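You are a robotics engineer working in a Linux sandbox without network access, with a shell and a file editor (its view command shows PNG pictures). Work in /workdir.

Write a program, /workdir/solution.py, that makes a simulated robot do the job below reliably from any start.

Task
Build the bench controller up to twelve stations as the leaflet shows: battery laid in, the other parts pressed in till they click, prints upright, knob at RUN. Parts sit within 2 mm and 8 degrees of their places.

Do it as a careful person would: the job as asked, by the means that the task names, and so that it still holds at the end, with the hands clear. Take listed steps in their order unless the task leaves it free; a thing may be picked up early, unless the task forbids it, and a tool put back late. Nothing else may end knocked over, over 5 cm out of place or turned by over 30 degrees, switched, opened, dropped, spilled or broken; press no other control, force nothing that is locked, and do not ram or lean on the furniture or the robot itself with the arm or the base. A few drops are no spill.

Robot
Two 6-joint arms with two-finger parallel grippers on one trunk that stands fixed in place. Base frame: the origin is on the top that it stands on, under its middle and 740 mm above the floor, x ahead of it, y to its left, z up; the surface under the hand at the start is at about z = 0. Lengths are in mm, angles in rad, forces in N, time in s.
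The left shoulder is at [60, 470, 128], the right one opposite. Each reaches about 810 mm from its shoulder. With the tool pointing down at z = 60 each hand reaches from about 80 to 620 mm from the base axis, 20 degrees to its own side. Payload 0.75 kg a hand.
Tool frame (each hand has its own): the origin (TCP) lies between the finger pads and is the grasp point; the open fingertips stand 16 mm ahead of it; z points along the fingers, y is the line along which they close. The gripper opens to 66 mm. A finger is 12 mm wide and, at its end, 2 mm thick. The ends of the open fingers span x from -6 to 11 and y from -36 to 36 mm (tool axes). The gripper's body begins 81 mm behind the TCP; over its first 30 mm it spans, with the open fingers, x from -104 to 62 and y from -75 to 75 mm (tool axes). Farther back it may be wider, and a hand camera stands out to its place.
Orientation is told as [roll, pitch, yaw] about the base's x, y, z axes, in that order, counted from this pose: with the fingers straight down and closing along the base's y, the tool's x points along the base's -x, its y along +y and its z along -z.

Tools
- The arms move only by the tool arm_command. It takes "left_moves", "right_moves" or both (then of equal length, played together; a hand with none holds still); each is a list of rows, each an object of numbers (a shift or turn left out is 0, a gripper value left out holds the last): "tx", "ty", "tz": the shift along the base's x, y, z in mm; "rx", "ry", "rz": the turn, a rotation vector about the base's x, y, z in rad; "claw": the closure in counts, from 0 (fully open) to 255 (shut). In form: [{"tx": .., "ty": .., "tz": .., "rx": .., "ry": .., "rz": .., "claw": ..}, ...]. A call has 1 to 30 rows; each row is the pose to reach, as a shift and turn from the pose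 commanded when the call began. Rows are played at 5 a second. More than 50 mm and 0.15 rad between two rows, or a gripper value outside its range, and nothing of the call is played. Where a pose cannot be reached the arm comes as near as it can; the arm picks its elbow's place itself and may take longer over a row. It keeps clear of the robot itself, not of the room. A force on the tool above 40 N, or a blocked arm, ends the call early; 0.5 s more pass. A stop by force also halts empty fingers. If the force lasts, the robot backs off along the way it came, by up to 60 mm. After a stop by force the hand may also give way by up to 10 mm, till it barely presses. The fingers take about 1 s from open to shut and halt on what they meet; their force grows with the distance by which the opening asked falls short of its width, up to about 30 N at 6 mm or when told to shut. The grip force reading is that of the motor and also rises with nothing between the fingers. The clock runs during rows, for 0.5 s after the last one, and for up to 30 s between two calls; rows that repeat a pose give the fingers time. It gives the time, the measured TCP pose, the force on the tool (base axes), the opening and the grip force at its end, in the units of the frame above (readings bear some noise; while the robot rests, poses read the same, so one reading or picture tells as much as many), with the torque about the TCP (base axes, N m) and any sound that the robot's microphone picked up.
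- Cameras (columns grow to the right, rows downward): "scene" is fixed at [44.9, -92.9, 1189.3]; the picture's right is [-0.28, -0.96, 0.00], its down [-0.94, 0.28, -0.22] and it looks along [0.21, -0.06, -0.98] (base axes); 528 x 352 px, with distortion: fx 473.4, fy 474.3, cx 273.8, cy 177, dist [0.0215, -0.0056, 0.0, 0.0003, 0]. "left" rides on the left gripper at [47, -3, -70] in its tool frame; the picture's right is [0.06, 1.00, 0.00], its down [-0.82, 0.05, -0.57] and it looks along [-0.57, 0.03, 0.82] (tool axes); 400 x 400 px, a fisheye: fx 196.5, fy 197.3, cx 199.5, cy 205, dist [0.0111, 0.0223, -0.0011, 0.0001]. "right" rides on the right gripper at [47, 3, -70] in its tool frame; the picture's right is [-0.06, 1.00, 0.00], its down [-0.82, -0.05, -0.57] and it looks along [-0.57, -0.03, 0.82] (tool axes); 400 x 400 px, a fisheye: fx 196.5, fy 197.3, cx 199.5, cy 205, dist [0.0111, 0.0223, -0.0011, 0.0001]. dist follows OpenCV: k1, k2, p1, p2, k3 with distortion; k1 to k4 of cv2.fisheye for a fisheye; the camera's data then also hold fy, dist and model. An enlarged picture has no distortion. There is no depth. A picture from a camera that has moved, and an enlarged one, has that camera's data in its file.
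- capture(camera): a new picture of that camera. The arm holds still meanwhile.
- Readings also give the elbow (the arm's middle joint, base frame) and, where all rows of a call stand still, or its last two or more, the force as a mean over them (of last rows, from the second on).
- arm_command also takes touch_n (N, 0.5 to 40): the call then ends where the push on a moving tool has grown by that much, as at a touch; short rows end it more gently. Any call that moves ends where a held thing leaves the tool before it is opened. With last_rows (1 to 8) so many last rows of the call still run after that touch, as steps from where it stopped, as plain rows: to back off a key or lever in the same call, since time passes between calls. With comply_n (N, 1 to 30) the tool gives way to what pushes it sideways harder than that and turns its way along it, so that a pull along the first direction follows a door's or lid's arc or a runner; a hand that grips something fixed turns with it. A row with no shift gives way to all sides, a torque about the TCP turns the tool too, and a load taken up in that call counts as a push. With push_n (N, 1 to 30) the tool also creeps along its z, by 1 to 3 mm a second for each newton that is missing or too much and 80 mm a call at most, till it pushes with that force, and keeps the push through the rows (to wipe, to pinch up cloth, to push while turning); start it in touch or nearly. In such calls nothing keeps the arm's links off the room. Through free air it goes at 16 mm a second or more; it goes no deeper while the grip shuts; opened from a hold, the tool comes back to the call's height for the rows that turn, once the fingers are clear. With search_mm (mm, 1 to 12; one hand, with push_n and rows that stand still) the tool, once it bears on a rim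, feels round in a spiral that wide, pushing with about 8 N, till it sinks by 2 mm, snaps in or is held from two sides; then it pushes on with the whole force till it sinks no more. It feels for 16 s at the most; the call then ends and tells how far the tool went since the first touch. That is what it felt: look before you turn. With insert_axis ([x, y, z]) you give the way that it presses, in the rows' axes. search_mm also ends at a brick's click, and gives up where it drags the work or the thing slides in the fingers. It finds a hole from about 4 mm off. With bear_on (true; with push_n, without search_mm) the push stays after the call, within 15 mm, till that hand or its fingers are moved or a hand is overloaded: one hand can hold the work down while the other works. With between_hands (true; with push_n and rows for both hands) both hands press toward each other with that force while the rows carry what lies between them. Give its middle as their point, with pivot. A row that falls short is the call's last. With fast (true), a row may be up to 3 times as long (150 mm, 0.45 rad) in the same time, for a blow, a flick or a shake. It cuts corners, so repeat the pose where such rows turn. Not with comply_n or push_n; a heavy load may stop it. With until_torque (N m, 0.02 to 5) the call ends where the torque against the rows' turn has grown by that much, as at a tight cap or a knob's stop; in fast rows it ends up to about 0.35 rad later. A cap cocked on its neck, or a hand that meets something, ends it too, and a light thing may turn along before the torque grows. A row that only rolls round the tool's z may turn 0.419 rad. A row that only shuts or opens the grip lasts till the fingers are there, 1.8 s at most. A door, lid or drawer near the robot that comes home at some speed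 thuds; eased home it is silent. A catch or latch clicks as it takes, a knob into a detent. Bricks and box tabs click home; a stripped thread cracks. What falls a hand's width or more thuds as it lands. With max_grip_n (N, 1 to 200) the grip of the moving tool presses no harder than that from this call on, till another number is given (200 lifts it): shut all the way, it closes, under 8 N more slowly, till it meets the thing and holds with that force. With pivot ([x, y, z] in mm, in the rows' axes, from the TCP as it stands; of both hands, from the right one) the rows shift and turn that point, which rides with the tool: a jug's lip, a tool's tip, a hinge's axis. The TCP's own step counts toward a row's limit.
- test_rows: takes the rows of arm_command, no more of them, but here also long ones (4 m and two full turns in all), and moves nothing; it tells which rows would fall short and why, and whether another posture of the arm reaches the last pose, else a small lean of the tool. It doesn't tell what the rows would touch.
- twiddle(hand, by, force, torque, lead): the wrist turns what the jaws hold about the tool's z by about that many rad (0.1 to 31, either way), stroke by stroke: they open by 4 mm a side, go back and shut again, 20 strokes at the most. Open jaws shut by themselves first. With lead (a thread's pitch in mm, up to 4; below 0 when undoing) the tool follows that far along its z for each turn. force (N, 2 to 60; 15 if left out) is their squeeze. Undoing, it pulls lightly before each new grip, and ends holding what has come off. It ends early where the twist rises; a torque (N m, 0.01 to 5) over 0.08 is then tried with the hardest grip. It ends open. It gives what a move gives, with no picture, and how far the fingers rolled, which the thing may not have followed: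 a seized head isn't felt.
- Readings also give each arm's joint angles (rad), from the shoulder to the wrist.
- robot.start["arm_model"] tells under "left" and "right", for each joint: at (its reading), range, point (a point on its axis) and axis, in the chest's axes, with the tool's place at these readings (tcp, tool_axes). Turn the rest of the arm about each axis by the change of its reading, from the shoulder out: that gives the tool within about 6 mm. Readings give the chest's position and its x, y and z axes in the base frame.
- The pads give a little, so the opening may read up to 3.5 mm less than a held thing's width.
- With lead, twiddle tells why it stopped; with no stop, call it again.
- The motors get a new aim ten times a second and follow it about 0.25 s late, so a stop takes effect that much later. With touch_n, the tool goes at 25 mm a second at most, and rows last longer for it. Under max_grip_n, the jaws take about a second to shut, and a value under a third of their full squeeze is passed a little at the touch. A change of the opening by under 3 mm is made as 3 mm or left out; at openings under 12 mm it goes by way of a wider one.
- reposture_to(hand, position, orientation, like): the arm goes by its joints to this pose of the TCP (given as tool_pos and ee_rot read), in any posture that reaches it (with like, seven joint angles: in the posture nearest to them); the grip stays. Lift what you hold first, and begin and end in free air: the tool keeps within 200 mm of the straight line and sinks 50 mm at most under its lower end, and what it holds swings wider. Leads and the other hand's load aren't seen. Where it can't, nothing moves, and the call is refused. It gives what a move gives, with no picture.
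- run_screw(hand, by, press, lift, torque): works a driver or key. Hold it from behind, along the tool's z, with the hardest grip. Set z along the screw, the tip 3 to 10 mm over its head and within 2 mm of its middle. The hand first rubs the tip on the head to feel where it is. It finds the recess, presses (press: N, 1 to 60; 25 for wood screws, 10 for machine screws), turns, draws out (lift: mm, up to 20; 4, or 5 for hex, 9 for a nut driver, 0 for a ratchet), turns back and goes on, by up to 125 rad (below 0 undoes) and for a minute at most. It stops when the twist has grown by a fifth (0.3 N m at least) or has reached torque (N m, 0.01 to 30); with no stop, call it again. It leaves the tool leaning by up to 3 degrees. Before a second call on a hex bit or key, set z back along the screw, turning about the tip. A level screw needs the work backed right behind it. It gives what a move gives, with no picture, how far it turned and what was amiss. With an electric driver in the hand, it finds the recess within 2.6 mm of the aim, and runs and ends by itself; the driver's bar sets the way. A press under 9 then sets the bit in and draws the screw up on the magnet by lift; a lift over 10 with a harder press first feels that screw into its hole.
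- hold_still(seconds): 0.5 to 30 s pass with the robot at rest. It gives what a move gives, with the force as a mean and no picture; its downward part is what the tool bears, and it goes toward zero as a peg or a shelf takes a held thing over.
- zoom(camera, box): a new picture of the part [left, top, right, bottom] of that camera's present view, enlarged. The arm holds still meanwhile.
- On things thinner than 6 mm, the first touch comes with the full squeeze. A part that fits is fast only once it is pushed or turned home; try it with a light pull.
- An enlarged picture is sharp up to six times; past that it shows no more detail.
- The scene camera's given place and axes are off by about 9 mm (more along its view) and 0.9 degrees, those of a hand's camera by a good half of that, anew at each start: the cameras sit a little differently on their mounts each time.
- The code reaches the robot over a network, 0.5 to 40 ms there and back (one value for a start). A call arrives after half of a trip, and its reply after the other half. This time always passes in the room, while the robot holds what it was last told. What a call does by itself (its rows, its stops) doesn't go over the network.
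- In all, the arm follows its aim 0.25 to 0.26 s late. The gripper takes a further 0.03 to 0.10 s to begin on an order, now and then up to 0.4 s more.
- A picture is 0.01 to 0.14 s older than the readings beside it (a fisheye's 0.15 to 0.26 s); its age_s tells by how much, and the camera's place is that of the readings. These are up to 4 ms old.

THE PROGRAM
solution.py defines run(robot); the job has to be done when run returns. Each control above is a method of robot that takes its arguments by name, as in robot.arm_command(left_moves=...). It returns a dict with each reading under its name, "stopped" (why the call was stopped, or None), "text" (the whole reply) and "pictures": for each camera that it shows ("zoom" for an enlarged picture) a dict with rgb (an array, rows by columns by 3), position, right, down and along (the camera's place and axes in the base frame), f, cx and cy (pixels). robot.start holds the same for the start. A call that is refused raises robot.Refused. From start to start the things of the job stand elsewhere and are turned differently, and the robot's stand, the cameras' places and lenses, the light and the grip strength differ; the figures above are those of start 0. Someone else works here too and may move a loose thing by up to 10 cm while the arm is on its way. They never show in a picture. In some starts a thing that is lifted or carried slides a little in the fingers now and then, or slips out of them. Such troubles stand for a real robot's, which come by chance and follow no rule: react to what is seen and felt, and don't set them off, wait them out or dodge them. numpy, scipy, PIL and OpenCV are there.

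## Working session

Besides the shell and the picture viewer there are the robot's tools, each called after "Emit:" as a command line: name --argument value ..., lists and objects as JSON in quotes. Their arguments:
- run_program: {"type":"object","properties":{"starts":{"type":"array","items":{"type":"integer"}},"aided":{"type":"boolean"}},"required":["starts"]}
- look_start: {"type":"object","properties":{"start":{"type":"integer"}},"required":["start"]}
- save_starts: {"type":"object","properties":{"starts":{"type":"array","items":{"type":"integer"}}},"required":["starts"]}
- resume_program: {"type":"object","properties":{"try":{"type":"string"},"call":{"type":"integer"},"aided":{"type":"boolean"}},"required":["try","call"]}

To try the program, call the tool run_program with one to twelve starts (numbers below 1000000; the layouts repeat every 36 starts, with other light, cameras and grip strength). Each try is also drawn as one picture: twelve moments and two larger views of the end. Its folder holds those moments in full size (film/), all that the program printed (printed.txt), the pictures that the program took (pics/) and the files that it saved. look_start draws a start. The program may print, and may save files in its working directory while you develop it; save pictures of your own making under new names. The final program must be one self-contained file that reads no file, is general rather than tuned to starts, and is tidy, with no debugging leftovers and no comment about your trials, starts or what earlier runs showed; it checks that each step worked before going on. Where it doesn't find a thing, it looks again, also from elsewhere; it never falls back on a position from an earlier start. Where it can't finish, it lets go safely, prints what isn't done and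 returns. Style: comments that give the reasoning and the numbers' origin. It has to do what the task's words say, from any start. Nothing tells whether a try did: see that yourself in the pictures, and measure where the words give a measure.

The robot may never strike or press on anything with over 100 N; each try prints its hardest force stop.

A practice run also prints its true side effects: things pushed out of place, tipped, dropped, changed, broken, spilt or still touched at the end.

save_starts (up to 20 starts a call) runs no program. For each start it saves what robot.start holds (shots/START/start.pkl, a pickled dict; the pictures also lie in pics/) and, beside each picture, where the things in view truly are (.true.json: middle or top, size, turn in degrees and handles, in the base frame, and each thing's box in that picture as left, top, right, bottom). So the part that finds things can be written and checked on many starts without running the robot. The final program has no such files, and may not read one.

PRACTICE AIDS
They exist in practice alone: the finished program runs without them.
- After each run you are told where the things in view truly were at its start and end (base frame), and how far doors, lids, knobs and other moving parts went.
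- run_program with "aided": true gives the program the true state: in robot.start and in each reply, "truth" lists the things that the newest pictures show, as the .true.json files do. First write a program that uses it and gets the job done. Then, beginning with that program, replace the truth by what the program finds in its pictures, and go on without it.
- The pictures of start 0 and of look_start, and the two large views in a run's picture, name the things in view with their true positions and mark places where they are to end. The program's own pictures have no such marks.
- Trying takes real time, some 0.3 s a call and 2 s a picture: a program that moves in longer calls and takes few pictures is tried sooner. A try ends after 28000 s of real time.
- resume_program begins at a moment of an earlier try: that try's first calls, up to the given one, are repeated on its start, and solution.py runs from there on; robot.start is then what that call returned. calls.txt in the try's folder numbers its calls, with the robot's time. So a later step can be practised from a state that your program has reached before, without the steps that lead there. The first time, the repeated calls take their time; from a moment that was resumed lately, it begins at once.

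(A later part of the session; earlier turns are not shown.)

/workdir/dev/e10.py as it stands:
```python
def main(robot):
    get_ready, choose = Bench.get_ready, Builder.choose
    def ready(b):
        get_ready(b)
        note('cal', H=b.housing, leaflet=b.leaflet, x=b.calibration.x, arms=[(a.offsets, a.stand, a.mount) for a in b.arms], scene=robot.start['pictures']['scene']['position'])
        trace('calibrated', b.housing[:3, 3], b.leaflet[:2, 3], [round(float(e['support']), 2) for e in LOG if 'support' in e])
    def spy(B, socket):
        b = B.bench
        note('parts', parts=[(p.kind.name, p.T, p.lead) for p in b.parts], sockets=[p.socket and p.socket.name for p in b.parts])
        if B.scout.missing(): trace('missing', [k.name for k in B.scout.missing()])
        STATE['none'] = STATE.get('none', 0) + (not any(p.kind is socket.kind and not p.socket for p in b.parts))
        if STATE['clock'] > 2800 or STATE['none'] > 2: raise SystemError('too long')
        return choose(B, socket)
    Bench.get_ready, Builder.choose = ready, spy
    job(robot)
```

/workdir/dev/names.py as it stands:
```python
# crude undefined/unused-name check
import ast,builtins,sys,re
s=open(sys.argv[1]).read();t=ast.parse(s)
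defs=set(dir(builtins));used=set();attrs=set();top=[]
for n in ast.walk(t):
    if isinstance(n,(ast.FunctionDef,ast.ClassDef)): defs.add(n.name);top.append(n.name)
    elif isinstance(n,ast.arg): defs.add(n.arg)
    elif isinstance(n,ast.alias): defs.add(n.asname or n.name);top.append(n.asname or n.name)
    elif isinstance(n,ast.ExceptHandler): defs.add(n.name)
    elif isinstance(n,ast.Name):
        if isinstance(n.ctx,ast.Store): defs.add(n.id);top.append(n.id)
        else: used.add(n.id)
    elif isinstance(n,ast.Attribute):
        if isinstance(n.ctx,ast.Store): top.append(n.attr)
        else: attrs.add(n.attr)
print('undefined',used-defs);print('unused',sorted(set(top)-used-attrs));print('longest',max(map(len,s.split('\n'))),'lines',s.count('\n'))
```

```bash
cd /workdir && cat src/70_plan.py src/75_slide.py
```

```text
# ---------------------------------------------------------------------------------------------
# Planning. A part that lies on its side, or beyond the reach of the arm that can fit it, is put
# down on a free spot and gripped anew. The cheapest chain of such carries is searched for.
# ---------------------------------------------------------------------------------------------

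HANDY = 370  # how far from its shoulder's axis an arm can lean its hand all ways
HOVER = 50  # the height from which a hand comes straight down on a part or a socket


class Grasp:
    """A way to hold a part: T is the gripper's pose in the part's frame, and width what it grips."""

    def __init__(self, T, width, cost):
        self.T, self.width, self.cost = T, width, cost


def spare_grips(kind):
    """Grips all over a part's body, for getting it out of a tight place."""
    body = max(kind.shape.solids, key=lambda solid: np.ptp(solid.corners, axis=0).prod()).corners
    middle, size = (body.min(0) + body.max(0)) / 2, np.ptp(body, axis=0)
    return [(middle + size * shares, axis, size @ axis, 0.5 + 6 * np.linalg.norm(shares))
            for axis in (EX, EY, EZ) for shares in itertools.product((-0.3, 0, 0.3), repeat=3)
            if 10 < size @ axis < 50 and axis @ shares == 0]


def grasps(kind, grips):
    """Each grip from all round.

    With 28 steps a part is stood up by leaning the hand 4/7 of a quarter turn toward its camera
    and then 3/7 toward its bulky side, which both just clear the bench.
    """
    for (point, axis, width, cost), sign, k in itertools.product(grips, (1, -1), range(28)):
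        top = EZ - axis * axis[2]
        z = turn(axis * k * 2 * math.pi / 28) @ (-EZ if top.any() else EX)
        # A leaning fingertip dips by its corner, so it is set that much higher.
        T = pose(point + top * 2.5 * math.hypot(*z[:2]), np.c_[np.cross(sign * axis, z), sign * axis, z])
        fingers = apply(T, finger_points(width + 0.5))
        if not any(solid.contains(fingers).any() for solid in kind.shape.solids):
            yield Grasp(T, width, cost)


class Carry:
    """One arm takes a part and lets it go at the target pose; `fits` if that is in its socket."""

    def __init__(self, part, arm, grasp, target, fits):
        self.part, self.arm, self.grasp, self.target, self.fits = part, arm, grasp, target, fits


class Planner:
    """Plans for one part, with all else standing as it does now."""

    REGRIP_COST = 3.0

    def __init__(self, bench, part):
        grips = part.kind.grips + (spare_grips(part.kind) if part.astray else [])
        self.bench, self.part, self.holds = bench, part, list(itertools.product(bench.arms, grasps(part.kind, grips)))
        self.room, self.inside = bench.room(part), bench.room(part, hollow=True)

    def opening(self, grasp, T, fitting=False):
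        """A cost for how tight it is around the fingers at pose T, and how far they should open."""
        options = []
        for spare in (8, 5) if fitting else (18, 12, 7, 3):
            opening = np.clip(grasp.width + spare, 15, FULL_OPENING)  # under 12 mm they go by way of a wider one
            fingers = apply(T @ grasp.T, finger_points(opening))
            free = min((self.inside if T[2, 3] > 45 else self.room).clearance(fingers), fingers[:, 2].min())
            options.append((0.6 * max(4 - free, 0) + 60 / spare ** 2 if free > 0 else math.inf, opening))
            if free > 4:
                break
        return min(options)

    def rate(self, arm, grasp, T, fitting=False):
        """The cost of holding the part so at pose T; infinite if that can't be done."""
        G = T @ grasp.T
        tilt = math.acos(np.clip(-G[2, 2], -1, 1))
        q = arm.solve(G) if tilt < (45 if fitting else 60) * DEG else None
        if q is None or arm.solve(raised(G, 25 if fitting else 8)) is None:
            return math.inf
        body = min(self.bench.leeway(arm, q, self.room, BODY_POINTS),
                   self.room.clearance(apply(raised(G, HOVER), BODY_POINTS)))
        if body < 4:
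            return math.inf
        # A nearly stretched elbow or a nearly straight wrist makes the arm clumsy.
        return (grasp.cost + arm.reluctance(q) + (9 if fitting else 1) * tilt ** 2 + 10 * G[2, 1] ** 2
                + 0.1 * max(22 - body, 0) + (10 if fitting else 4) * max(0.8 - q[2], 0) + 6 * max(0.55 - q[4], 0)
                + 20 * max(0.1 - min(*(q - JOINTS_LOW), *(JOINTS_HIGH - q)), 0)
                + self.opening(grasp, T, fitting)[0])

    def costs(self, poses, fitting=False):
        """The cost of each hold (columns) at each pose (rows)."""
        return np.reshape([self.rate(*hold, T, fitting) for T in poses for hold in self.holds],
                          (len(poses), len(self.holds)))

    def free_spots(self, shared):
        """Roomy places on the bench: two that are handy for each arm, and so many that both reach."""
        cells = level(np.mgrid[70:581:15, -690:691:15].reshape(2, -1).T, 12)
        free = self.room.distances(cells).min(0) - self.part.kind.shape.radius
        for spot in self.bench.shunned:
            free = np.minimum(free, np.linalg.norm(cells - spot, axis=1) - 60)
        usable = (free > 15) & (np.abs(apply(inv(self.bench.housing), cells)[:, 0]) < 560)
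        cells, spots = cells[usable] * [1, 1, 0], []
        appeal = np.minimum(free[usable], 70) - 0.02 * np.linalg.norm(cells - self.part.middle, axis=1)
        left, right = (np.linalg.norm((cells - arm.shoulder)[:, :2], axis=1) for arm in self.bench.arms)
        for count, drawback in ((shared, 0.5 * np.maximum(left, right)),
                                (2, 0.3 * np.abs(left - HANDY)), (2, 0.3 * np.abs(right - HANDY))):
            merit = appeal - drawback
            for _ in range(min(count, len(cells))):
                spots.append(cells[merit.argmax()])
                merit[np.linalg.norm(cells - spots[-1], axis=1) < 270 / count] = -math.inf
        return spots

    @staticmethod
    def stages(spots, rests):
        return [pose(spot, turn(EZ * yaw * DEG)) @ rest for spot in spots for rest in rests for yaw in range(0, 360, 30)]

    def cheapest(self, total, targets, seats=0):
        """The carry with the least total cost, or None; the first so many targets are in the socket."""
        if math.isinf(total.min(initial=math.inf)):
            return None
        target, hold = np.unravel_index(total.argmin(), total.shape)
        trace('plan cost %.1f' % total.min())
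        return Carry(self.part, *self.holds[hold], targets[target], fits=target < seats)

    def plan(self, socket):
        """The first carry on the cheapest way into the socket; None if there is no way."""
        kind, seat = self.part.kind, self.bench.housing @ socket.place
        seats = [seat @ pose(R=turn(EZ * yaw * DEG)) for yaw in range(0, 360 if kind.is_round else 1, 30)]
        take, fit = self.costs([self.part.T]), self.costs(seats, fitting=True)
        if math.isinf(take.min()):
            return None
        spots, targets, put = self.free_spots(shared=5), seats, self.costs([])
        # More stopovers are weighed only while the best way so far is a poor one. A round part
        # would roll off if it were laid on its side.
        for rests, good_enough in (([], 5), (kind.rests[:1], 25), ([] if kind.is_round else kind.rests[1:], 0)):
            stages = self.stages(spots, rests)
            targets, put, onward = targets + stages, np.vstack([put, self.costs(stages)]), fit
            for _ in range(3):
                from_stage = (put + onward.min(0)).min(1, keepdims=True)
                onward = np.vstack([fit, put + self.REGRIP_COST + from_stage])
            if (take + onward).min() < good_enough:
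                break
        return self.cheapest(take + onward, targets, len(seats))

    def set_aside(self):
        """A carry to any free spot, best with the part upright; None if there is none."""
        take = self.costs([self.part.T])[0]
        best = np.argsort(take)[:min(np.isfinite(take).sum(), 40)]
        self.holds = [self.holds[i] for i in best]
        stages = self.stages(self.free_spots(shared=2), self.part.kind.rests)
        lying = np.reshape([T[2, 2] < 0.9 for T in stages], (-1, 1))
        return self.cheapest(take[best] + self.costs(stages) + self.REGRIP_COST * lying, stages)

    def way_out(self):
        """A function that tells for places how far (mm) the part has to slide to lie handy and in the open."""
        cells = level(np.mgrid[0:700:10, -800:800:10].reshape(2, -1).T, 12)
        free, radius = self.room.distances(cells).min(0), self.part.kind.shape.radius
        reach = np.min([np.linalg.norm((cells - arm.shoulder)[:, :2], axis=1) for arm in self.bench.arms], 0)
        field = np.where((free > radius + 15) & (np.abs(reach - HANDY) < 190), 0, 1e4).reshape(70, 160)
        toll = np.interp(free / radius, [0.2, 0.5, 1], [200, 15, 10]).reshape(70, 160)  # narrows count longer
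        for _ in range(60):
            field = np.minimum(field, ndimage.minimum_filter(field, 3) + toll)
        return lambda places: ndimage.map_coordinates(field, (places[:, :2] / 10 + [0, 80]).T, order=1, mode='nearest')

    def shove(self):
        """A push with shut fingertips that gets the part out of a tight place.

        It returns an arm and its joint readings at every 10 mm of the push, or None.
        """
        bench, middle, hull = self.bench, self.part.middle * [1, 1, 0], apply(self.part.T, self.part.hull)
        hand, crowded, way_out = np.vstack([BODY_POINTS, finger_points(0)]), bench.room(), self.way_out()
        attitudes = [(lean, R) for lean in (0, 15, 25, 32, 40, 48) for R in leaning(lean, 15)]
        best_merit, best, tightest = -math.inf, None, min(self.room.clearance(hull), 4) - 1
        for angle in range(0, 360, 15):
            way = bench.housing[:3, :3] @ turn(EZ * angle * DEG) @ EX
            shifts = itertools.takewhile(lambda shift: self.room.clearance(hull + shift) > tightest,
                                         np.outer(range(0, 81, 10), way))
            gains = way_out(middle[None]) - way_out(middle + list(shifts))
            if max(gains) < 12:
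                continue
            # The fingers come down 18 mm behind the part, so their first 10 mm move nothing.
            behind, gains = middle + way * (((hull - middle) @ way).min() - 18) + EZ * 12, [0, *gains]
            for arm, (lean, R), aside in itertools.product(bench.arms, attitudes, (0, -9, 9)):
                path, free, start = [], 12, behind + np.array([-way[1], way[0], 0]) * aside
                for k, gain in enumerate(gains):
                    q = arm.solve(pose(start + way * 10 * k, R))
                    free = 0 if q is None else min(free, bench.leeway(arm, q, self.room if k else crowded, hand))
                    ease = 4 * free - 0.4 * lean - 3 * abs(aside)  # pushed off its middle, it mostly turns
                    if free < 2 or max(gains) + ease < best_merit:
                        break
                    path = [*path, q]
                    merit = gain + ease - 10 * arm.reluctance(path[0])
                    if gain > 12 and merit > best_merit:
                        best_merit, best = merit, (arm, path)
        return best


# ---------------------------------------------------------------------------------------------
# Handling the parts.
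# ---------------------------------------------------------------------------------------------

def silhouette(picture, solids):
    """The mask of (solid, pose) pairs in a picture."""
    mask = np.zeros(picture.rgb.shape[:2], np.uint8)
    for solid, place in solids:
        pixels = np.clip(picture.pixels(apply(place, solid.corners)), -9999, 9999)
        cv2.fillConvexPoly(mask, cv2.convexHull(pixels.astype(np.int32)), 1)
    return mask


class SlideWatch:
    """Measures how a part sits in the fingers before it is lifted, and tells later if that has changed."""

    def __init__(self, arm):
        self.arm, self.shape = arm, arm.part.kind.shape
        self.middle = apply(inv(arm.grasp), self.shape.middle)
        picture = self.look()
        # It still stands flat, so only its place along the pads and a slight twist are in doubt.
        fit = max((self.fit(picture, [1, 0.4, 0.2, 0.001, 0.001, 0.02], reach, shift)
                   for reach, shift in ((2, 0), (2, 3), (2, -3), (5, 0))), key=lambda fit: fit.support)
        note('learn', arm, picture, fit, name=arm.part.kind.name, grasp=arm.grasp); trace('learn %.2f' % fit.support, unstep(inv(arm.gripper()) @ fit.T @ arm.grasp) / [1, 1, 1, DEG, DEG, DEG])
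        if fit.support < 0.42:  # a right fit finds over half of the edges, a wrong one a third at most
            raise Setback(f'the {arm.part.kind.name} sits askew in the fingers')
        arm.grasp, self.support = inv(fit.T) @ arm.gripper(), fit.support
        body, rim = silhouette(picture, [(solid, fit.T) for solid in self.shape.solids]), np.ones((11, 11), np.uint8)
        bare = cv2.erode(body, rim) > cv2.dilate(silhouette(picture, arm.fingers()), rim)
        self.marks = fine_detail(picture.rgb, 1.5) * bare

    def look(self):
        return self.arm.look(apply(self.arm.gripper(), self.middle), 1.1 * self.shape.radius + 10)

    def fit(self, picture, sigmas, reach, shift=0.0):
        G, T = self.arm.gripper(), self.arm.load_pose()
        along_pads = unit(np.cross(G[:3, 1], EZ))
        frame = pose(G[:3, 3], np.c_[along_pads, np.cross(EZ, along_pads), EZ])
        return fit_edges(picture, self.shape, pose(along_pads * shift) @ T, stiffness(sigmas, inv(frame) @ T),
                         reach * picture.scale_at(G[:3, 3]), self.arm.fingers())

    def has_slid(self):
        """Dark parts lose their edges over the housing and plain ones have few marks, so either will do."""
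        picture = self.look()
        fit = self.fit(picture, [0.05, 0.05, 0.05, 0.001, 0.001, 0.002], 0.6)
        match = cv2.matchTemplate(np.pad(fine_detail(picture.rgb, 1.5), 24), self.marks, cv2.TM_CCORR)
        shift = np.linalg.norm(np.array(cv2.minMaxLoc(match)[3]) - 24) / picture.scale_at(self.arm.gripper()[:3, 3])
        note('held', self.arm, picture, fit, name=self.arm.part.kind.name, grasp=self.arm.grasp); trace('held %.2f shift %.2f' % (fit.support / max(self.support, .01), shift))
        return fit.support < 0.68 * self.support and shift > 0.6  # the pads give by up to 0.5 mm
```

```bash
cd /workdir && cat src/80_build.py src/90_run.py
```

```text
class Builder:
    SURE_LEAD = 45  # mm of edge; a wrong way of lying wins by less than half of that

    def __init__(self, bench):
        self.bench, self.scout, self.carry = bench, Scout(bench), None

    def undone(self):
        return [socket for socket in JOB if not any(part.socket is socket for part in self.bench.parts)]

    def build(self):
        """Fills the sockets in the leaflet's order. One takes three carries at most, so 20 tries are ample."""
        self.bench.get_ready()
        self.scout.survey(200, self.bench.arms[1].gripper()[:3, 3])
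        tries = dict.fromkeys(JOB, 0)
        while self.undone() and max(tries.values()) < 20:
            socket = self.undone()[0]
            tries[socket] += 1
            try:
                self.free_hands()
                self.carry = carry = self.choose(socket)
                if carry is None:
                    continue
                trace('CARRY', socket.name, carry.arm.side, 'w', carry.grasp.width, carry.part.middle, '->', carry.target[:3, 3], 'tilts', [round(math.acos(-.99999 * (T @ carry.grasp.T)[2, 2]) / DEG) for T in (carry.part.T, carry.target)], 'lead %.0f' % carry.part.lead)
                if self.approach(carry):
                    self.grip(carry)
                    if carry.fits:
                        self.fit(carry, socket)
                    else:
                        self.put_down(carry, carry.target)
            except Setback as setback:
                print(f'At the {socket.name}: {setback}.')
                trace('SETBACK', socket.name, setback)

    def choose(self, socket):
        """The next carry toward filling the socket; None if a part had to be pushed into reach first."""
        def loose():
            return [part for part in self.bench.parts if part.kind is socket.kind and not part.socket]

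        for part in [part for part in self.bench.parts if part.astray]:
            self.bench.parts.remove(part)
            self.scout.search(part.kind, part.middle, 200, 170)  # a part that falls goes up to 10 cm further
        for distance in (150, 240):
            if not loose():
                self.scout.search(socket.kind, np.zeros(3), math.inf, distance)
        for part in self.bench.parts:
            carry = part.astray and Planner(self.bench, part).set_aside()
            if carry:
                return carry
        if not loose():
            raise Setback(f'no {socket.kind.name} was found')
        # Parts between the arms go first, as that is where parts are passed from one to the other.
        between = np.mean([arm.shoulder for arm in self.bench.arms], 0)
        parts = sorted((part for part in loose() if not part.astray), key=lambda part: math.dist(part.middle, between))
        for part in parts:
            carry = Planner(self.bench, part).plan(socket)
            if carry:
                return carry
        for part in parts:
            self.scout.examine(part)
            planner = Planner(self.bench, part)
            carry = planner.plan(socket)
            if carry:
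                return carry
            push = planner.shove()
            if push:
                return self.shove(part, *push)
            for other in self.bench.parts:  # a neighbour may be in the way
                if other is not part and not other.socket and np.linalg.norm(other.middle - part.middle) < 110:
                    carry = Planner(self.bench, other).set_aside()
                    if carry:
                        return carry
        raise Setback(f'the {socket.kind.name} cannot be reached')

    def shove(self, part, arm, path):
        """Slides a part along the bench with shut fingertips, and looks where it has got to."""
        trace('SHOVE', arm.side, part.middle, arm.gripper(path[0])[:3, 3], arm.gripper(path[-1])[:3, 3], arm.gripper(path[0])[:3, 2])
        self.bench.travel(arm, arm.lifted(path[0], HOVER), opening=0)
        arm.glide(path[0], (38, 26, 16, 8, 3, 0))
        arm.settle(arm.gripper(path[0]), (2, 2.5, 0.05), 2)
        moved = arm.gripper(path[-1])[:3, 3] - arm.gripper(path[2])[:3, 3]
        part.put(pose(moved) @ part.T, doubt=30)
        arm.move(path[1:])
        arm.glide(path[-2], (4, 10, 19, 31, 45))
        self.scout.examine(part)

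    def in_sight(self, arm, part):
        """Whether most of a part is in the open as the arm's camera sees it."""
        points = apply(raised(part.T, 2), part.hull)
        return self.bench.room(part).hides(points, arm.camera()[:3, 3]).mean() < 0.4

    def approach(self, carry):
        """Goes over the part and looks at it; False if the carry has to be planned anew."""
        arm, part, planned = carry.arm, carry.part, carry.part.T
        _, opening = Planner(self.bench, part).opening(carry.grasp, planned)
        self.bench.travel(arm, arm.lifted(arm.reach(planned @ carry.grasp.T), HOVER), opening)
        if part.astray:  # it has just been measured from all round
            return True
        seen = self.scout.check(arm, part) if self.in_sight(arm, part) else len(part.views) > 1
        if not seen or (part.lead < self.SURE_LEAD and len(part.views) < 4):
            trace('second look', seen, part.lead)
            self.scout.examine(part)
            return False
        if not part.same(part.T, planned):
            trace('lies otherwise')
            return False
        if part.kind.is_round:
            part.T = part.T @ pose(R=turn(EZ * rotvec(inv(part.T) @ planned)[2]))
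        return True

    def grip(self, carry):
        """Comes down on the part, with a last look on the way, and shuts the fingers on it."""
        arm, part, grasp, opening = carry.arm, carry.part, carry.grasp, carry.arm.opening
        arm.glide(arm.reach(part.T @ grasp.T), (38, 28, 20), slant=0.7)
        if self.in_sight(arm, part):
            radius = part.kind.shape.radius
            picture = arm.look(part.middle, radius + 12)
            fit = fit_lying(picture, part.kind, part.T, self.bench.blockers(arm, picture, part.middle, radius, part))
            note('pre', arm, picture, fit); trace('pre %.2f' % fit.support, gap(part.T, fit.T) / [1, 1, 1, DEG, DEG, DEG], 'miss', gap(part.T @ grasp.T, arm.gripper())[:3], opening)
            if fit.support < 0.3:
                raise Setback(f'the {part.kind.name} has moved')
            part.T = fit.T
        part.put(part.T)
        q = arm.reach(part.T @ grasp.T)
        if opening - grasp.width < 10:
            arm.settle(arm.gripper(arm.lifted(q, 15, slant=0.7)), (1.2, 4, 0.03), 3)
        arm.glide(q, (14, 9, 4, 0), slant=0.7)
        arm.settle(part.T @ grasp.T, (1.5, 1.2, 0.03), 3)
        # Shutting centres the part between the fingers, and leaves the rest of the miss as it is.
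        miss = unstep(inv(part.T @ grasp.T) @ arm.gripper()) * [1, 0, 1, 0, 1, 0]
        if np.linalg.norm(miss[:3]) > 5:
            arm.awkward.append(q)
            raise Setback(f'the fingers did not get round the {part.kind.name}')
        arm.set_fingers(0)
        trace('shut', arm.opening, arm.reply[arm.side + '_gripper_force'], miss[:3])
        if not grasp.width - 4 < arm.opening < grasp.width + (6 if part.astray else 2):
            arm.awkward.append(q)
            self.let_go(arm, opening)
            raise Setback(f'the fingers did not shut squarely on the {part.kind.name}')
        arm.part, arm.grasp = part, grasp.T @ step(miss)

    def put_down(self, carry, target):
        """Sets the held part on the bench and looks how it has come to lie."""
        arm, part, G = carry.arm, carry.part, target @ carry.grasp.T
        self.lift_clear(arm)
        self.bench.travel(arm, arm.lifted(arm.reach(G), 40))
        self.bench.shunned.append(G[:3, 3])  # till it has proved to be free
        arm.glide(arm.reach(G), (28, 18, 11, 6, 3, 0))
        if arm.push() < 8:
            arm.settle(G, (10, 2.5, 0.1), 1)
        trace('put', gap(G, arm.gripper()) / [1, 1, 1, DEG, DEG, DEG], arm.push())
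        # A part that has slid in the fingers touches up to 11 mm early.
        if (arm.gripper() - G)[2, 3] > 11 and not part.astray:
            raise Setback('something lies where the part was to go')
        self.bench.shunned.pop()
        part.put(target)
        part.astray = False
        self.let_go(arm, Planner(self.bench, part).opening(carry.grasp, target)[1])
        if not self.scout.check(arm, part):
            self.scout.examine(part)

    def lift_clear(self, arm):
        if self.bench.leeway(arm, arm.q, self.bench.room(), finger_points(arm.opening)) < 20:
            arm.rise()

    @staticmethod
    def let_go(arm, opening):
        arm.part = None
        arm.set_fingers(opening)
        arm.rise()

    def sight_socket(self, arm, socket):
        """The housing's pose as this camera sees it now, which takes out what the calibration left."""
        bench, point = self.bench, apply(self.bench.housing, socket.place[:3, 3])
        picture = arm.look(point, 72)
        blockers = arm.fingers() + [(solid, arm.load_pose() if part is arm.part else part.T)
                                    for part in bench.parts if part.socket or part is arm.part
                                    for solid in part.kind.shape.solids]
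        hold = stiffness([0.4, 0.4, 0.2, 0.002, 0.002, 0.002], inv(socket.place))
        fit = fit_edges(picture, HOUSING, bench.housing, hold, 2 * picture.scale_at(point), blockers,
                        [part.socket.name for part in bench.parts if part.socket])
        note('socket', arm, picture, fit); trace('socket %.2f' % fit.support, fit.count, unstep(inv(bench.housing @ socket.place) @ fit.T @ socket.place) / [1, 1, 1, DEG, DEG, DEG])
        return fit.T if fit.support > 0.45 and fit.count > 60 else bench.housing

    def fit(self, carry, socket):
        """Sets the held part into its socket and presses it home."""
        arm, part, place = carry.arm, carry.part, inv(self.bench.housing) @ carry.target
        watch = SlideWatch(arm)
        arm.rise()
        self.bench.travel(arm, arm.lifted(arm.reach(carry.target @ arm.grasp), HOVER))
        for _ in range(3):
            arm.straight(raised(carry.target @ arm.grasp, socket.depth + 16), stride=10)
            if watch.has_slid():
                raise Setback(f'the {part.kind.name} has slid in the fingers')
            seat = self.sight_socket(arm, socket) @ place
            # The sockets' lead-in takes up 2 mm, so 0.8 mm and as much again at the part's ends will do.
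            above = raised(seat @ arm.grasp, socket.depth + 4.5)
            arm.straight(above, stride=5)
            arm.settle(above, (0.8, 3, min(0.03, 1.1 / part.kind.shape.radius)))
            trace('near', unstep(inv(seat) @ arm.load_pose()) / [1, 1, 1, DEG, DEG, DEG])
            arm.sounds = ''
            if self.press(arm, socket, seat @ arm.grasp):
                break
        else:
            arm.awkward.append(arm.q)
            raise Setback(f'the {part.kind.name} did not go in')
        part.put(seat)
        arm.awkward.append(arm.q)  # till the fit has proved good
        try:
            self.let_go(arm, Planner(self.bench, part).opening(carry.grasp, seat, fitting=True)[1])
            if socket.snaps and not arm.has_clicked():
                self.poke(carry, socket)
        finally:
            part.astray = not arm.has_clicked()
            part.socket = None if part.astray else socket
        if not socket.snaps and self.lies_home(part):
            part.astray, part.socket = False, socket
        trace('DONE', socket.name, arm.sounds, part.astray)
        if part.astray:
            raise Setback(f'the {part.kind.name} is not home')
        arm.awkward.pop()

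    @staticmethod
    def press(arm, socket, home):
        """Goes down to the gripper pose `home` and pushes harder step by step till there is a click.

        It returns whether the part is in its socket. A part waits about 1 mm short of home for its
        click; the height tells of that only under a light push, before the fingers may have slid.
        """
        q = arm.reach(home)
        arm.straight(home, stride=3, trust=0)
        lead = arm.aim - q  # an aim that is this far ahead of the joints pushes with nothing
        for _ in range(2):
            if (arm.gripper() - home)[2, 3] > 2.5 and arm.push() < 4:  # far out, friction holds it in the air
                arm.aim = arm.aim + 0.6 * (arm.q - q)
                arm.move([q], trust=0)
                trace('down', gap(home, arm.gripper()) / [1, 1, 1, DEG, DEG, DEG], arm.reply[arm.side + '_contact_force'])
        rest = arm.aim
        for force in range(6, 49, 6):
            trace('press', force - 6, gap(home, arm.gripper()) / [1, 1, 1, DEG, DEG, DEG], arm.reply[arm.side + '_contact_force'])
            miss = gap(home, arm.gripper())
            if force <= 24:
                height = miss[2]
            is_home = arm.has_clicked() if socket.snaps else height < 1.2
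            on_rim = (force >= 18 and height > socket.depth - 1.3) or math.hypot(*miss[:2]) > 3.5
            # Push fits take up to 25 N, and the robot stops at 40 N.
            if is_home or on_rim or arm.push() > (31 if socket.snaps else 18):
                break
            if not arm.lean(rest, force, wiggle=bool(force >= 12 and 1.7 < miss[2] < socket.depth - 1)):
                break
        arm.lean(arm.q + lead, 2)  # rising before the fingers open would pull the part out again
        return arm.has_clicked() or (height < 2.5 and not on_rim)

    def poke(self, carry, socket):
        """Presses on a part's top with shut fingers, for a fit that is tighter than the grip is firm."""
        arm, part = carry.arm, carry.part
        top = part.T @ carry.grasp.T
        top[2, 3] += apply(part.T, part.kind.shape.corners)[:, 2].max() - apply(top, finger_points(0))[:, 2].min()
        arm.set_fingers(0)
        for _ in range(2):
            if not arm.has_clicked():
                arm.straight(raised(top, 7), stride=8)
                arm.settle(raised(top, 7), (1, 3, 0.03))
                self.press(arm, socket, top)
                arm.rise()
                trace('POKED', arm.sounds)

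    def lies_home(self, part):
        """Whether a part that gives no click is seen within 2 mm and 6 degrees of its place."""
        views = self.scout.ring(part.middle, part.kind.shape.radius + 30, count=3, without=part)
        shape = part.kind.shape
        fits = fit_views(views, shape, part.T, stiffness([2, 2, 2, 0.1, 0.1, 0.1]), 3 * views[0][0].scale_at(part.middle))
        miss = unstep(pose(-shape.middle) @ inv(part.T) @ fits[0].T @ pose(shape.middle))
        trace('lies', miss / [1, 1, 1, DEG, DEG, DEG], [(round(float(fit.support), 2), bool(shows(fit, part.kind))) for fit in fits]); [note('lies', None, fit.edges.picture, fit) for fit in fits if fit.edges]
        return (any(shows(fit, part.kind) for fit in fits)
                and np.linalg.norm(miss[:3]) < 2 and np.linalg.norm(miss[3:]) < 6 * DEG)

    def free_hands(self):
        """After a setback: lifts the hands clear, and puts what one holds back on the bench."""
        for arm in self.bench.arms:
            self.lift_clear(arm)
            part = arm.part
            if part:
                arm.rest(1)  # empty fingers have shut by then
                if arm.opening < max(self.carry.grasp.width - 14, 2):
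                    part.put(arm.load_pose())
                    part.astray, arm.part = True, None
                    raise Setback(f'the {part.kind.name} has slipped from the fingers')
                self.put_down(self.carry, self.carry.target if part.astray else part.T)

    def withdraw(self):
        """Leaves both hands empty and clear of the work."""
        for _ in range(3):
            try:
                self.free_hands()
                for arm in self.bench.arms:
                    self.bench.park(arm)
                return
            except Setback as setback:
                print(f'While withdrawing: {setback}.')


def run(robot):
    builder = Builder(Bench(robot))
    try:
        builder.build()
    except Setback as setback:
        print(f'Cannot go on: {setback}.')
    builder.withdraw()
    undone = ', '.join(socket.name for socket in builder.undone())
    print(f'Not done: {undone}.' if undone else 'All parts are fitted.')
```

```bash
cd /workdir && ls runs | tail -30 && cat dev/pr.py dev/st.py && cat src/*.py dev/harness.py dev/e10.py > solution.py && sed -i 's/> 2800/> 4500/' dev/e10.py && cat src/*.py dev/harness.py dev/e10.py > solution.py && python dev/names.py solution.py | head -20
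```

```text
014_start16
014_start3
014_start6
015_start0
015_start10
015_start15
015_start16
016_start0
016_start1
016_start10
016_start12
016_start13
016_start14
016_start15
016_start2
016_start4
016_start5
016_start6
016_start8
017_start10
017_start11
017_start13
017_start16
017_start17
017_start3
017_start7
017_start9
018_start38
018_start41
018_start48
import glob,sys,re
for r in sys.argv[1:]:
  for f in sorted(glob.glob(f'/workdir/runs/{r}*/trace.txt')):
    blocks=re.split(r'\n(?=[^\n]*CARRY)',open(f).read())
    for b in blocks:
        if b.count(' near ')>1 or 'pop' in b or 'POKED' in b:
            ls=b.split('\n');print(f.split('/')[3],re.sub(r'\s+',' ',re.sub(r'\[.*?\] ->','',ls[0],1))[:90])
            for a in b.split(' near ')[1:]:
                num=lambda s:[float(x) for x in re.findall(r'-?\d+\.\d*',s)]
                n=num(a.split('\n')[0]);P=[num(l.split('press')[1]) for l in a.split('\n') if ' press ' in l]
                print('    near',*n[:2],'| p0',*P[0][:2],'|',' '.join('%.1f/%.0f'%(p[2],p[8]) for p in P),'| end',*P[-1][:2],'rot',*P[-1][3:6],'F',*P[-1][6:8],' '.join(re.findall('heard: (\w+)',a)),'STOP' if 'stopped' in a else '')
import re,sys,glob,numpy as np,collections
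np.set_printoptions(precision=2,suppress=True,linewidth=200)
R=collections.defaultdict(list)
def nums(s): return [float(x) for x in re.findall(r'-?\d+\.?\d*(?:e[-+]\d+)?',s)]
for f in sorted(sum([glob.glob(f'/workdir/runs/{a}_*/trace.txt') for a in sys.argv[1:]],[])):
    cur=None;run=f.split('/')[-2]
    for l in open(f):
        w=l[12:].split()
        if not w: continue
        if w[0]=='CARRY': cur=dict(name=w[1],run=run,n=int(l[:4]),press=[],held=[],poke=0,first=[]);R[w[1]].append(cur)
        elif cur is None: continue
        elif w[0]=='learn': cur['learn']=nums(l[12:]);cur['ln']=int(l[:4])
        elif w[0]=='held': cur['held'].append(nums(l[12:])+[int(l[:4])])
        elif w[0]=='near': cur['first'].append(len(cur['press']))
        elif w[0]=='press': cur['press'].append(nums(l[12:]))
        elif w[0]=='POKED': cur['poke']+=1
        elif w[0]=='DONE': cur['done']=nums(l[l.rindex('[')-6:]) if '[' in l else []
        elif w[0]=='SETBACK' and 'sb' not in cur and 'done' not in cur: cur['sb']=' '.join(w[1:])[:70]
for k,v in R.items():
    le=np.array([c['learn'] for c in v if 'learn' in c]);d=[c for c in v if 'done' in c]
    print(k,'carries',len(v),'done',len(d),'retries',sum(len(c['first'])>1 for c in v),'pokes',sum(c['poke']>0 for c in v),'learn',np.percentile(le[:,0],[0,10,50,100]),'sd',le[:,1:].std(0)[[0,1,2,5]],'last force',np.percentile([c['press'][-1][0] for c in d],[50,90,100]))
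for k,v in R.items():
    for c in v:
        if 'learn' in c and (c['learn'][0]<.5 or len(c['first'])>1 or c['poke'] or 'sb' in c): print(c['run'],c['ln'],k,np.array(c['learn']),'held',c['held'],'tries',len(c['first']),'poke',c['poke'],c.get('sb',''))
undefined set()
unused ['_', '__getattr__', '__init__', 'least_squares', 'vote']
longest 271 lines 2284
```

Emit:
run_program --starts '[7,16,17,36,37,40]' --aided true

```text
start 7: the program ran to its end; ended at 1515 s after 1139 calls; force stops 0; side effects: none; picture: runs/019_start7/film.png
truly, at the start (base frame, mm): backup battery middle [579.0, 485.0, 9.0], turned -72.0 degrees; two-station module middle [225.0, 378.0, 11.0], turned 88.0 degrees; two-station module middle [121.0, 132.0, 11.0], turned -130.0 degrees; two-station module middle [450.0, 370.0, 11.0], turned -107.0 degrees; two-station module middle [224.0, 600.0, 11.0], turned 22.0 degrees; two-station module middle [524.0, 292.0, 11.0], turned -180.0 degrees; two-station module middle [285.0, 705.0, 11.0], turned 43.0 degrees; green terminal block middle [273.0, -167.0, 10.0], turned 112.0 degrees; green terminal block middle [160.0, -50.0, 10.0], turned 48.0 degrees; green terminal block middle [387.0, -47.0, 10.0], turned 114.0 degrees; green terminal block middle [172.0, 36.0, 10.0], turned 169.0 degrees; green terminal block middle [539.0, -50.0, 10.0], turned -134.0 degrees; green terminal block middle [313.0, -249.0, 10.0], turned -7.0 degrees; white terminal block middle [189.0, -225.0, 10.0], turned 159.0 degrees; blue fuse carrier middle [303.0, 411.0, 8.0], turned -108.0 degrees; orange sensor link middle [487.0, 435.0, 9.0], turned -122.0 degrees
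truly, at the end (base frame, mm): backup battery middle [421.0, 260.0, 77.0], turned -90.0 degrees; two-station module middle [319.0, 146.0, 62.0], turned -90.0 degrees; two-station module middle [319.0, 176.0, 62.0], turned -90.0 degrees; two-station module middle [319.0, 116.0, 62.0], turned -90.0 degrees; two-station module middle [319.0, 56.0, 62.0], turned -90.0 degrees; two-station module middle [319.0, 86.0, 62.0], turned -90.0 degrees; two-station module middle [319.0, 26.0, 62.0], turned -90.0 degrees; green terminal block middle [272.0, 146.0, 68.0], turned -89.0 degrees; green terminal block middle [272.0, 26.0, 68.0], turned -91.0 degrees; blue fuse carrier middle [319.0, 206.0, 57.0], turned -90.0 degrees; orange sensor link middle [358.0, 260.0, 77.0], turned -90.0 degrees; red blanking cap middle [311.0, 260.0, 77.0], turned -92.0 degrees; red blanking cap middle [269.0, 260.0, 77.0], turned -160.0 degrees; selector knob middle [413.0, 62.0, 88.0], turned -90.0 degrees; wiring cover middle [303.0, 116.0, 91.0], turned -90.0 degrees
At the bay 3: the module has slid in the fingers.
At the bay 4: the module is not where it was.
At the bay 6: the module has slid in the fingers.
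At the terminal 6: the green block has slid in the fingers.
At the terminal 6: the green block has slid in the fingers.
At the fuse: the fuse carrier has slid in the fingers.
At the sensor link: the sensor link has slid in the fingers.
All parts are fitted.

start 16: the program ran to its end; ended at 1333 s after 1023 calls; force stops 0; side effects: none; picture: runs/019_start16/film.png
truly, at the start (base frame, mm): backup battery middle [341.0, 84.0, 9.0], turned 19.0 degrees; two-station module middle [334.0, 342.0, 11.0], turned -49.0 degrees; two-station module middle [84.0, 201.0, 11.0], turned 78.0 degrees; two-station module middle [237.0, 252.0, 11.0], turned -92.0 degrees; two-station module middle [171.0, 369.0, 11.0], turned -111.0 degrees; two-station module middle [55.0, 117.0, 11.0], turned -64.0 degrees; two-station module middle [492.0, 55.0, 11.0], turned 59.0 degrees; green terminal block middle [190.0, -97.0, 10.0], turned 173.0 degrees; green terminal block middle [193.0, -633.0, 10.0], turned -83.0 degrees; green terminal block middle [533.0, -298.0, 10.0], turned -1.0 degrees; green terminal block middle [397.0, -383.0, 10.0], turned -39.0 degrees; green terminal block middle [126.0, -349.0, 10.0], turned 120.0 degrees; green terminal block middle [208.0, -379.0, 10.0], turned -27.0 degrees; white terminal block middle [285.0, -617.0, 10.0], turned 136.0 degrees; blue fuse carrier middle [419.0, 280.0, 8.0], turned 149.0 degrees; orange sensor link middle [253.0, 137.0, 9.0], turned -80.0 degrees
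truly, at the end (base frame, mm): backup battery middle [421.0, -40.0, 77.0], turned -90.0 degrees; two-station module middle [319.0, -274.0, 62.0], turned -90.0 degrees; two-station module middle [319.0, -154.0, 62.0], turned -90.0 degrees; two-station module middle [319.0, -184.0, 62.0], turned -90.0 degrees; two-station module middle [319.0, -214.0, 62.0], turned -90.0 degrees; two-station module middle [319.0, -124.0, 62.0], turned -90.0 degrees; two-station module middle [319.0, -244.0, 62.0], turned -90.0 degrees; green terminal block middle [272.0, -124.0, 68.0], turned -89.0 degrees; green terminal block middle [272.0, -154.0, 68.0], turned -89.0 degrees; green terminal block middle [272.0, -184.0, 68.0], turned -90.0 degrees; blue fuse carrier middle [319.0, -94.0, 57.0], turned -90.0 degrees; orange sensor link middle [358.0, -40.0, 77.0], turned -90.0 degrees; red blanking cap middle [269.0, -40.0, 77.0], turned -19.0 degrees; red blanking cap middle [311.0, -40.0, 77.0], turned 14.0 degrees; selector knob middle [413.0, -238.0, 88.0], turned -90.0 degrees; wiring cover middle [303.0, -183.0, 91.0], turned -90.0 degrees
At the bay 1: the module is not where it was.
At the bay 6: the module has slid in the fingers.
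At the bay 6: the module has slid in the fingers.
At the terminal 4: the green block has slid in the fingers.
All parts are fitted.

start 17: the program ran to its end; ended at 1537 s after 1119 calls; force stops 0; side effects: none; picture: runs/019_start17/film.png
truly, at the start (base frame, mm): backup battery middle [439.0, 379.0, 9.0], turned 81.0 degrees; two-station module middle [579.0, 422.0, 11.0], turned 149.0 degrees; two-station module middle [415.0, 264.0, 11.0], turned -110.0 degrees; two-station module middle [154.0, 255.0, 11.0], turned -14.0 degrees; two-station module middle [262.0, 301.0, 11.0], turned 79.0 degrees; two-station module middle [44.0, 272.0, 11.0], turned 101.0 degrees; two-station module middle [536.0, 152.0, 11.0], turned 123.0 degrees; green terminal block middle [204.0, -271.0, 10.0], turned -151.0 degrees; green terminal block middle [311.0, -156.0, 10.0], turned -178.0 degrees; green terminal block middle [187.0, -391.0, 10.0], turned 143.0 degrees; green terminal block middle [534.0, -73.0, 10.0], turned -20.0 degrees; green terminal block middle [170.0, 97.0, 10.0], turned -56.0 degrees; green terminal block middle [146.0, 15.0, 10.0], turned 6.0 degrees; white terminal block middle [178.0, -29.0, 10.0], turned 66.0 degrees; blue fuse carrier middle [226.0, 517.0, 8.0], turned 68.0 degrees; orange sensor link middle [239.0, 356.0, 9.0], turned 137.0 degrees
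truly, at the end (base frame, mm): backup battery middle [422.0, 160.0, 77.0], turned -90.0 degrees; two-station module middle [319.0, -74.0, 62.0], turned -90.0 degrees; two-station module middle [319.0, -14.0, 62.0], turned -90.0 degrees; two-station module middle [319.0, 76.0, 62.0], turned -90.0 degrees; two-station module middle [319.0, 16.0, 62.0], turned -90.0 degrees; green terminal block middle [272.0, -74.0, 68.0], turned -90.0 degrees; green terminal block middle [272.0, 46.0, 68.0], turned -91.0 degrees; green terminal block middle [272.0, 76.0, 68.0], turned -90.0 degrees; white terminal block middle [272.0, 106.0, 68.0], turned -90.0 degrees; blue fuse carrier middle [319.0, 106.0, 57.0], turned -90.0 degrees; orange sensor link middle [358.0, 160.0, 77.0], turned -90.0 degrees; red blanking cap middle [269.0, 160.0, 77.0], turned -67.0 degrees; red blanking cap middle [311.0, 160.0, 77.0], turned -75.0 degrees; selector knob middle [413.0, -38.0, 88.0], turned -90.0 degrees; wiring cover middle [303.0, 17.0, 91.0], turned -90.0 degrees
At the bay 1: the module has slid in the fingers.
At the bay 5: the module is not where it was.
At the terminal 4: the green block has slid in the fingers.
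At the terminal 4: the green block has slid in the fingers.
At the fuse: the left arm fell short.
At the fuse: the left arm fell short.
At the fuse: the left arm fell short.
At the fuse: the left arm fell short.
At the fuse: the left arm fell short.
At the battery: stopped in row 6 (left hand): the held thing left the tool.
At the battery: the battery has slipped from the fingers.
At the cover: the cover has slid in the fingers.
All parts are fitted.

start 36: the program ran to its end; ended at 1798 s after 1393 calls; force stops 1, the hardest at 40 N; side effects: none; picture: runs/019_start36/film.png
truly, at the start (base frame, mm): backup battery middle [522.0, -191.0, 9.0], turned -12.0 degrees; two-station module middle [182.0, 2.0, 11.0], turned 135.0 degrees; two-station module middle [306.0, 117.0, 11.0], turned 97.0 degrees; two-station module middle [570.0, 199.0, 11.0], turned -128.0 degrees; two-station module middle [371.0, 93.0, 11.0], turned -124.0 degrees; two-station module middle [429.0, 219.0, 11.0], turned -104.0 degrees; two-station module middle [519.0, 34.0, 11.0], turned -1.0 degrees; green terminal block middle [230.0, -494.0, 10.0], turned 84.0 degrees; green terminal block middle [184.0, -268.0, 10.0], turned 93.0 degrees; green terminal block middle [513.0, -273.0, 10.0], turned 52.0 degrees; green terminal block middle [586.0, -382.0, 10.0], turned 22.0 degrees; green terminal block middle [218.0, -355.0, 10.0], turned -134.0 degrees; green terminal block middle [187.0, -502.0, 10.0], turned -5.0 degrees; white terminal block middle [358.0, -596.0, 10.0], turned -158.0 degrees; blue fuse carrier middle [584.0, 285.0, 8.0], turned -52.0 degrees; orange sensor link middle [244.0, 51.0, 9.0], turned -88.0 degrees
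truly, at the end (base frame, mm): backup battery middle [421.0, -41.0, 77.0], turned -90.0 degrees; two-station module middle [319.0, -244.0, 62.0], turned -90.0 degrees; two-station module middle [319.0, -124.0, 62.0], turned -90.0 degrees; two-station module middle [319.0, -154.0, 62.0], turned -90.0 degrees; two-station module middle [319.0, -274.0, 62.0], turned -90.0 degrees; two-station module middle [319.0, -184.0, 62.0], turned -90.0 degrees; green terminal block middle [272.0, -244.0, 68.0], turned -90.0 degrees; green terminal block middle [272.0, -274.0, 68.0], turned -90.0 degrees; orange sensor link middle [358.0, -40.0, 77.0], turned -90.0 degrees; red blanking cap middle [269.0, -40.0, 77.0], turned -107.0 degrees; red blanking cap middle [311.0, -40.0, 77.0], turned -154.0 degrees; selector knob middle [413.0, -238.0, 88.0], turned -90.0 degrees; wiring cover middle [303.0, -184.0, 91.0], turned -90.0 degrees
At the bay 3: the module is not where it was.
At the bay 4: the module has slid in the fingers.
At the bay 5: the module has slid in the fingers.
At the bay 5: stopped in row 6 (right hand): the held thing left the tool.
At the bay 5: the module has slipped from the fingers.
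At the battery: the fingers did not get round the battery.
At the battery: the battery has slid in the fingers.
At the cover: the cover has moved.
At the cover: the cover has moved.
At the cover: the cover is not home.
At the cover: the cover is not where it was.
Passing over a view: the place cannot be seen from enough sides.
All parts are fitted.

start 37: the program ran to its end; ended at 2472 s after 2076 calls; force stops 0; side effects: none; picture: runs/019_start37/film.png
truly, at the start (base frame, mm): backup battery middle [487.0, 339.0, 9.0], turned 12.0 degrees; two-station module middle [328.0, 436.0, 11.0], turned -97.0 degrees; two-station module middle [402.0, 325.0, 11.0], turned -22.0 degrees; two-station module middle [111.0, 137.0, 11.0], turned -96.0 degrees; two-station module middle [183.0, 176.0, 11.0], turned -115.0 degrees; two-station module middle [405.0, 577.0, 11.0], turned -121.0 degrees; two-station module middle [320.0, 271.0, 11.0], turned 123.0 degrees; green terminal block middle [520.0, -55.0, 10.0], turned 154.0 degrees; green terminal block middle [234.0, -370.0, 10.0], turned -56.0 degrees; green terminal block middle [391.0, -184.0, 10.0], turned -100.0 degrees; green terminal block middle [193.0, 95.0, 10.0], turned 42.0 degrees; green terminal block middle [317.0, -189.0, 10.0], turned 120.0 degrees; green terminal block middle [156.0, -80.0, 10.0], turned 31.0 degrees; white terminal block middle [257.0, -214.0, 10.0], turned 44.0 degrees; blue fuse carrier middle [301.0, 336.0, 8.0], turned 35.0 degrees; orange sensor link middle [522.0, 141.0, 9.0], turned -57.0 degrees
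truly, at the end (base frame, mm): backup battery middle [487.0, 339.0, 9.0], turned 12.0 degrees; two-station module middle [319.0, -14.0, 62.0], turned -90.0 degrees; two-station module middle [319.0, 16.0, 62.0], turned -90.0 degrees; two-station module middle [319.0, 76.0, 62.0], turned -90.0 degrees; two-station module middle [319.0, -44.0, 62.0], turned -90.0 degrees; two-station module middle [319.0, -74.0, 62.0], turned -90.0 degrees; two-station module middle [319.0, 46.0, 62.0], turned -90.0 degrees; green terminal block middle [272.0, -74.0, 68.0], turned -91.0 degrees; green terminal block middle [272.0, -44.0, 68.0], turned -90.0 degrees; green terminal block middle [272.0, -14.0, 68.0], turned -90.0 degrees; green terminal block middle [272.0, 46.0, 68.0], turned -91.0 degrees; green terminal block middle [272.0, 16.0, 68.0], turned -92.0 degrees; green terminal block middle [272.0, 76.0, 68.0], turned -92.0 degrees; white terminal block middle [272.0, 106.0, 68.0], turned -90.0 degrees; blue fuse carrier middle [319.0, 106.0, 57.0], turned -90.0 degrees; orange sensor link middle [358.0, 160.0, 77.0], turned -90.0 degrees
At the bay 1: the module is not where it was.
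Passing over a view: the place cannot be seen from enough sides.
Passing over a view: the place cannot be seen from enough sides.
At the battery: no battery was found.
Passing over a view: the place cannot be seen from enough sides.
Passing over a view: the place cannot be seen from enough sides.
At the battery: no battery was found.
Traceback (most recent call last):
  File "solution.py", line 2266, in run
    try: main(Spy(robot))
         ~~~~^^^^^^^^^^^^
  File "solution.py", line 2284, in main
    job(robot)
    ~~~^^^^^^^
  File "solution.py", line 2226, in run
    builder.build()
    ~~~~~~~~~~~~~^^
  File "solution.py", line 1941, in build
    self.carry = carry = self.choose(socket)
                         ~~~~~~~~~~~^^^^^^^^
  File "solution.py", line 2281, in spy
    if STATE['clock'] > 4500 or STATE['none'] > 2: raise SystemError('too long')
                                                   ^^^^^^^^^^^^^^^^^^^^^^^^^^^^^
SystemError: too long

start 40: the program ran to its end; ended at 1232 s after 940 calls; force stops 0; side effects: none; picture: runs/019_start40/film.png
truly, at the start (base frame, mm): backup battery middle [521.0, 34.0, 9.0], turned 163.0 degrees; two-station module middle [365.0, 135.0, 11.0], turned -129.0 degrees; two-station module middle [205.0, 153.0, 11.0], turned 87.0 degrees; two-station module middle [520.0, 206.0, 11.0], turned -4.0 degrees; two-station module middle [512.0, 312.0, 11.0], turned -90.0 degrees; two-station module middle [538.0, -66.0, 11.0], turned 36.0 degrees; two-station module middle [163.0, -117.0, 11.0], turned -166.0 degrees; green terminal block middle [170.0, -243.0, 10.0], turned -45.0 degrees; green terminal block middle [318.0, -576.0, 10.0], turned 138.0 degrees; green terminal block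 middle [376.0, -383.0, 10.0], turned -154.0 degrees; green terminal block middle [515.0, -232.0, 10.0], turned 100.0 degrees; green terminal block middle [94.0, -608.0, 10.0], turned -164.0 degrees; green terminal block middle [232.0, -665.0, 10.0], turned -47.0 degrees; white terminal block middle [307.0, -374.0, 10.0], turned -29.0 degrees; blue fuse carrier middle [442.0, 143.0, 8.0], turned 71.0 degrees; orange sensor link middle [296.0, 290.0, 9.0], turned -112.0 degrees
truly, at the end (base frame, mm): backup battery middle [422.0, -40.0, 77.0], turned -90.0 degrees; two-station module middle [319.0, -184.0, 62.0], turned -90.0 degrees; two-station module middle [319.0, -154.0, 62.0], turned -90.0 degrees; two-station module middle [319.0, -244.0, 62.0], turned -90.0 degrees; two-station module middle [319.0, -124.0, 62.0], turned -90.0 degrees; blue fuse carrier middle [319.0, -94.0, 57.0], turned -90.0 degrees; orange sensor link middle [358.0, -40.0, 77.0], turned -90.0 degrees; red blanking cap middle [311.0, -40.0, 77.0], turned -7.0 degrees; red blanking cap middle [269.0, -40.0, 77.0], turned 3.0 degrees; selector knob middle [413.0, -238.0, 88.0], turned -89.0 degrees; wiring cover middle [303.0, -183.0, 91.0], turned -90.0 degrees
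All parts are fitted.
```

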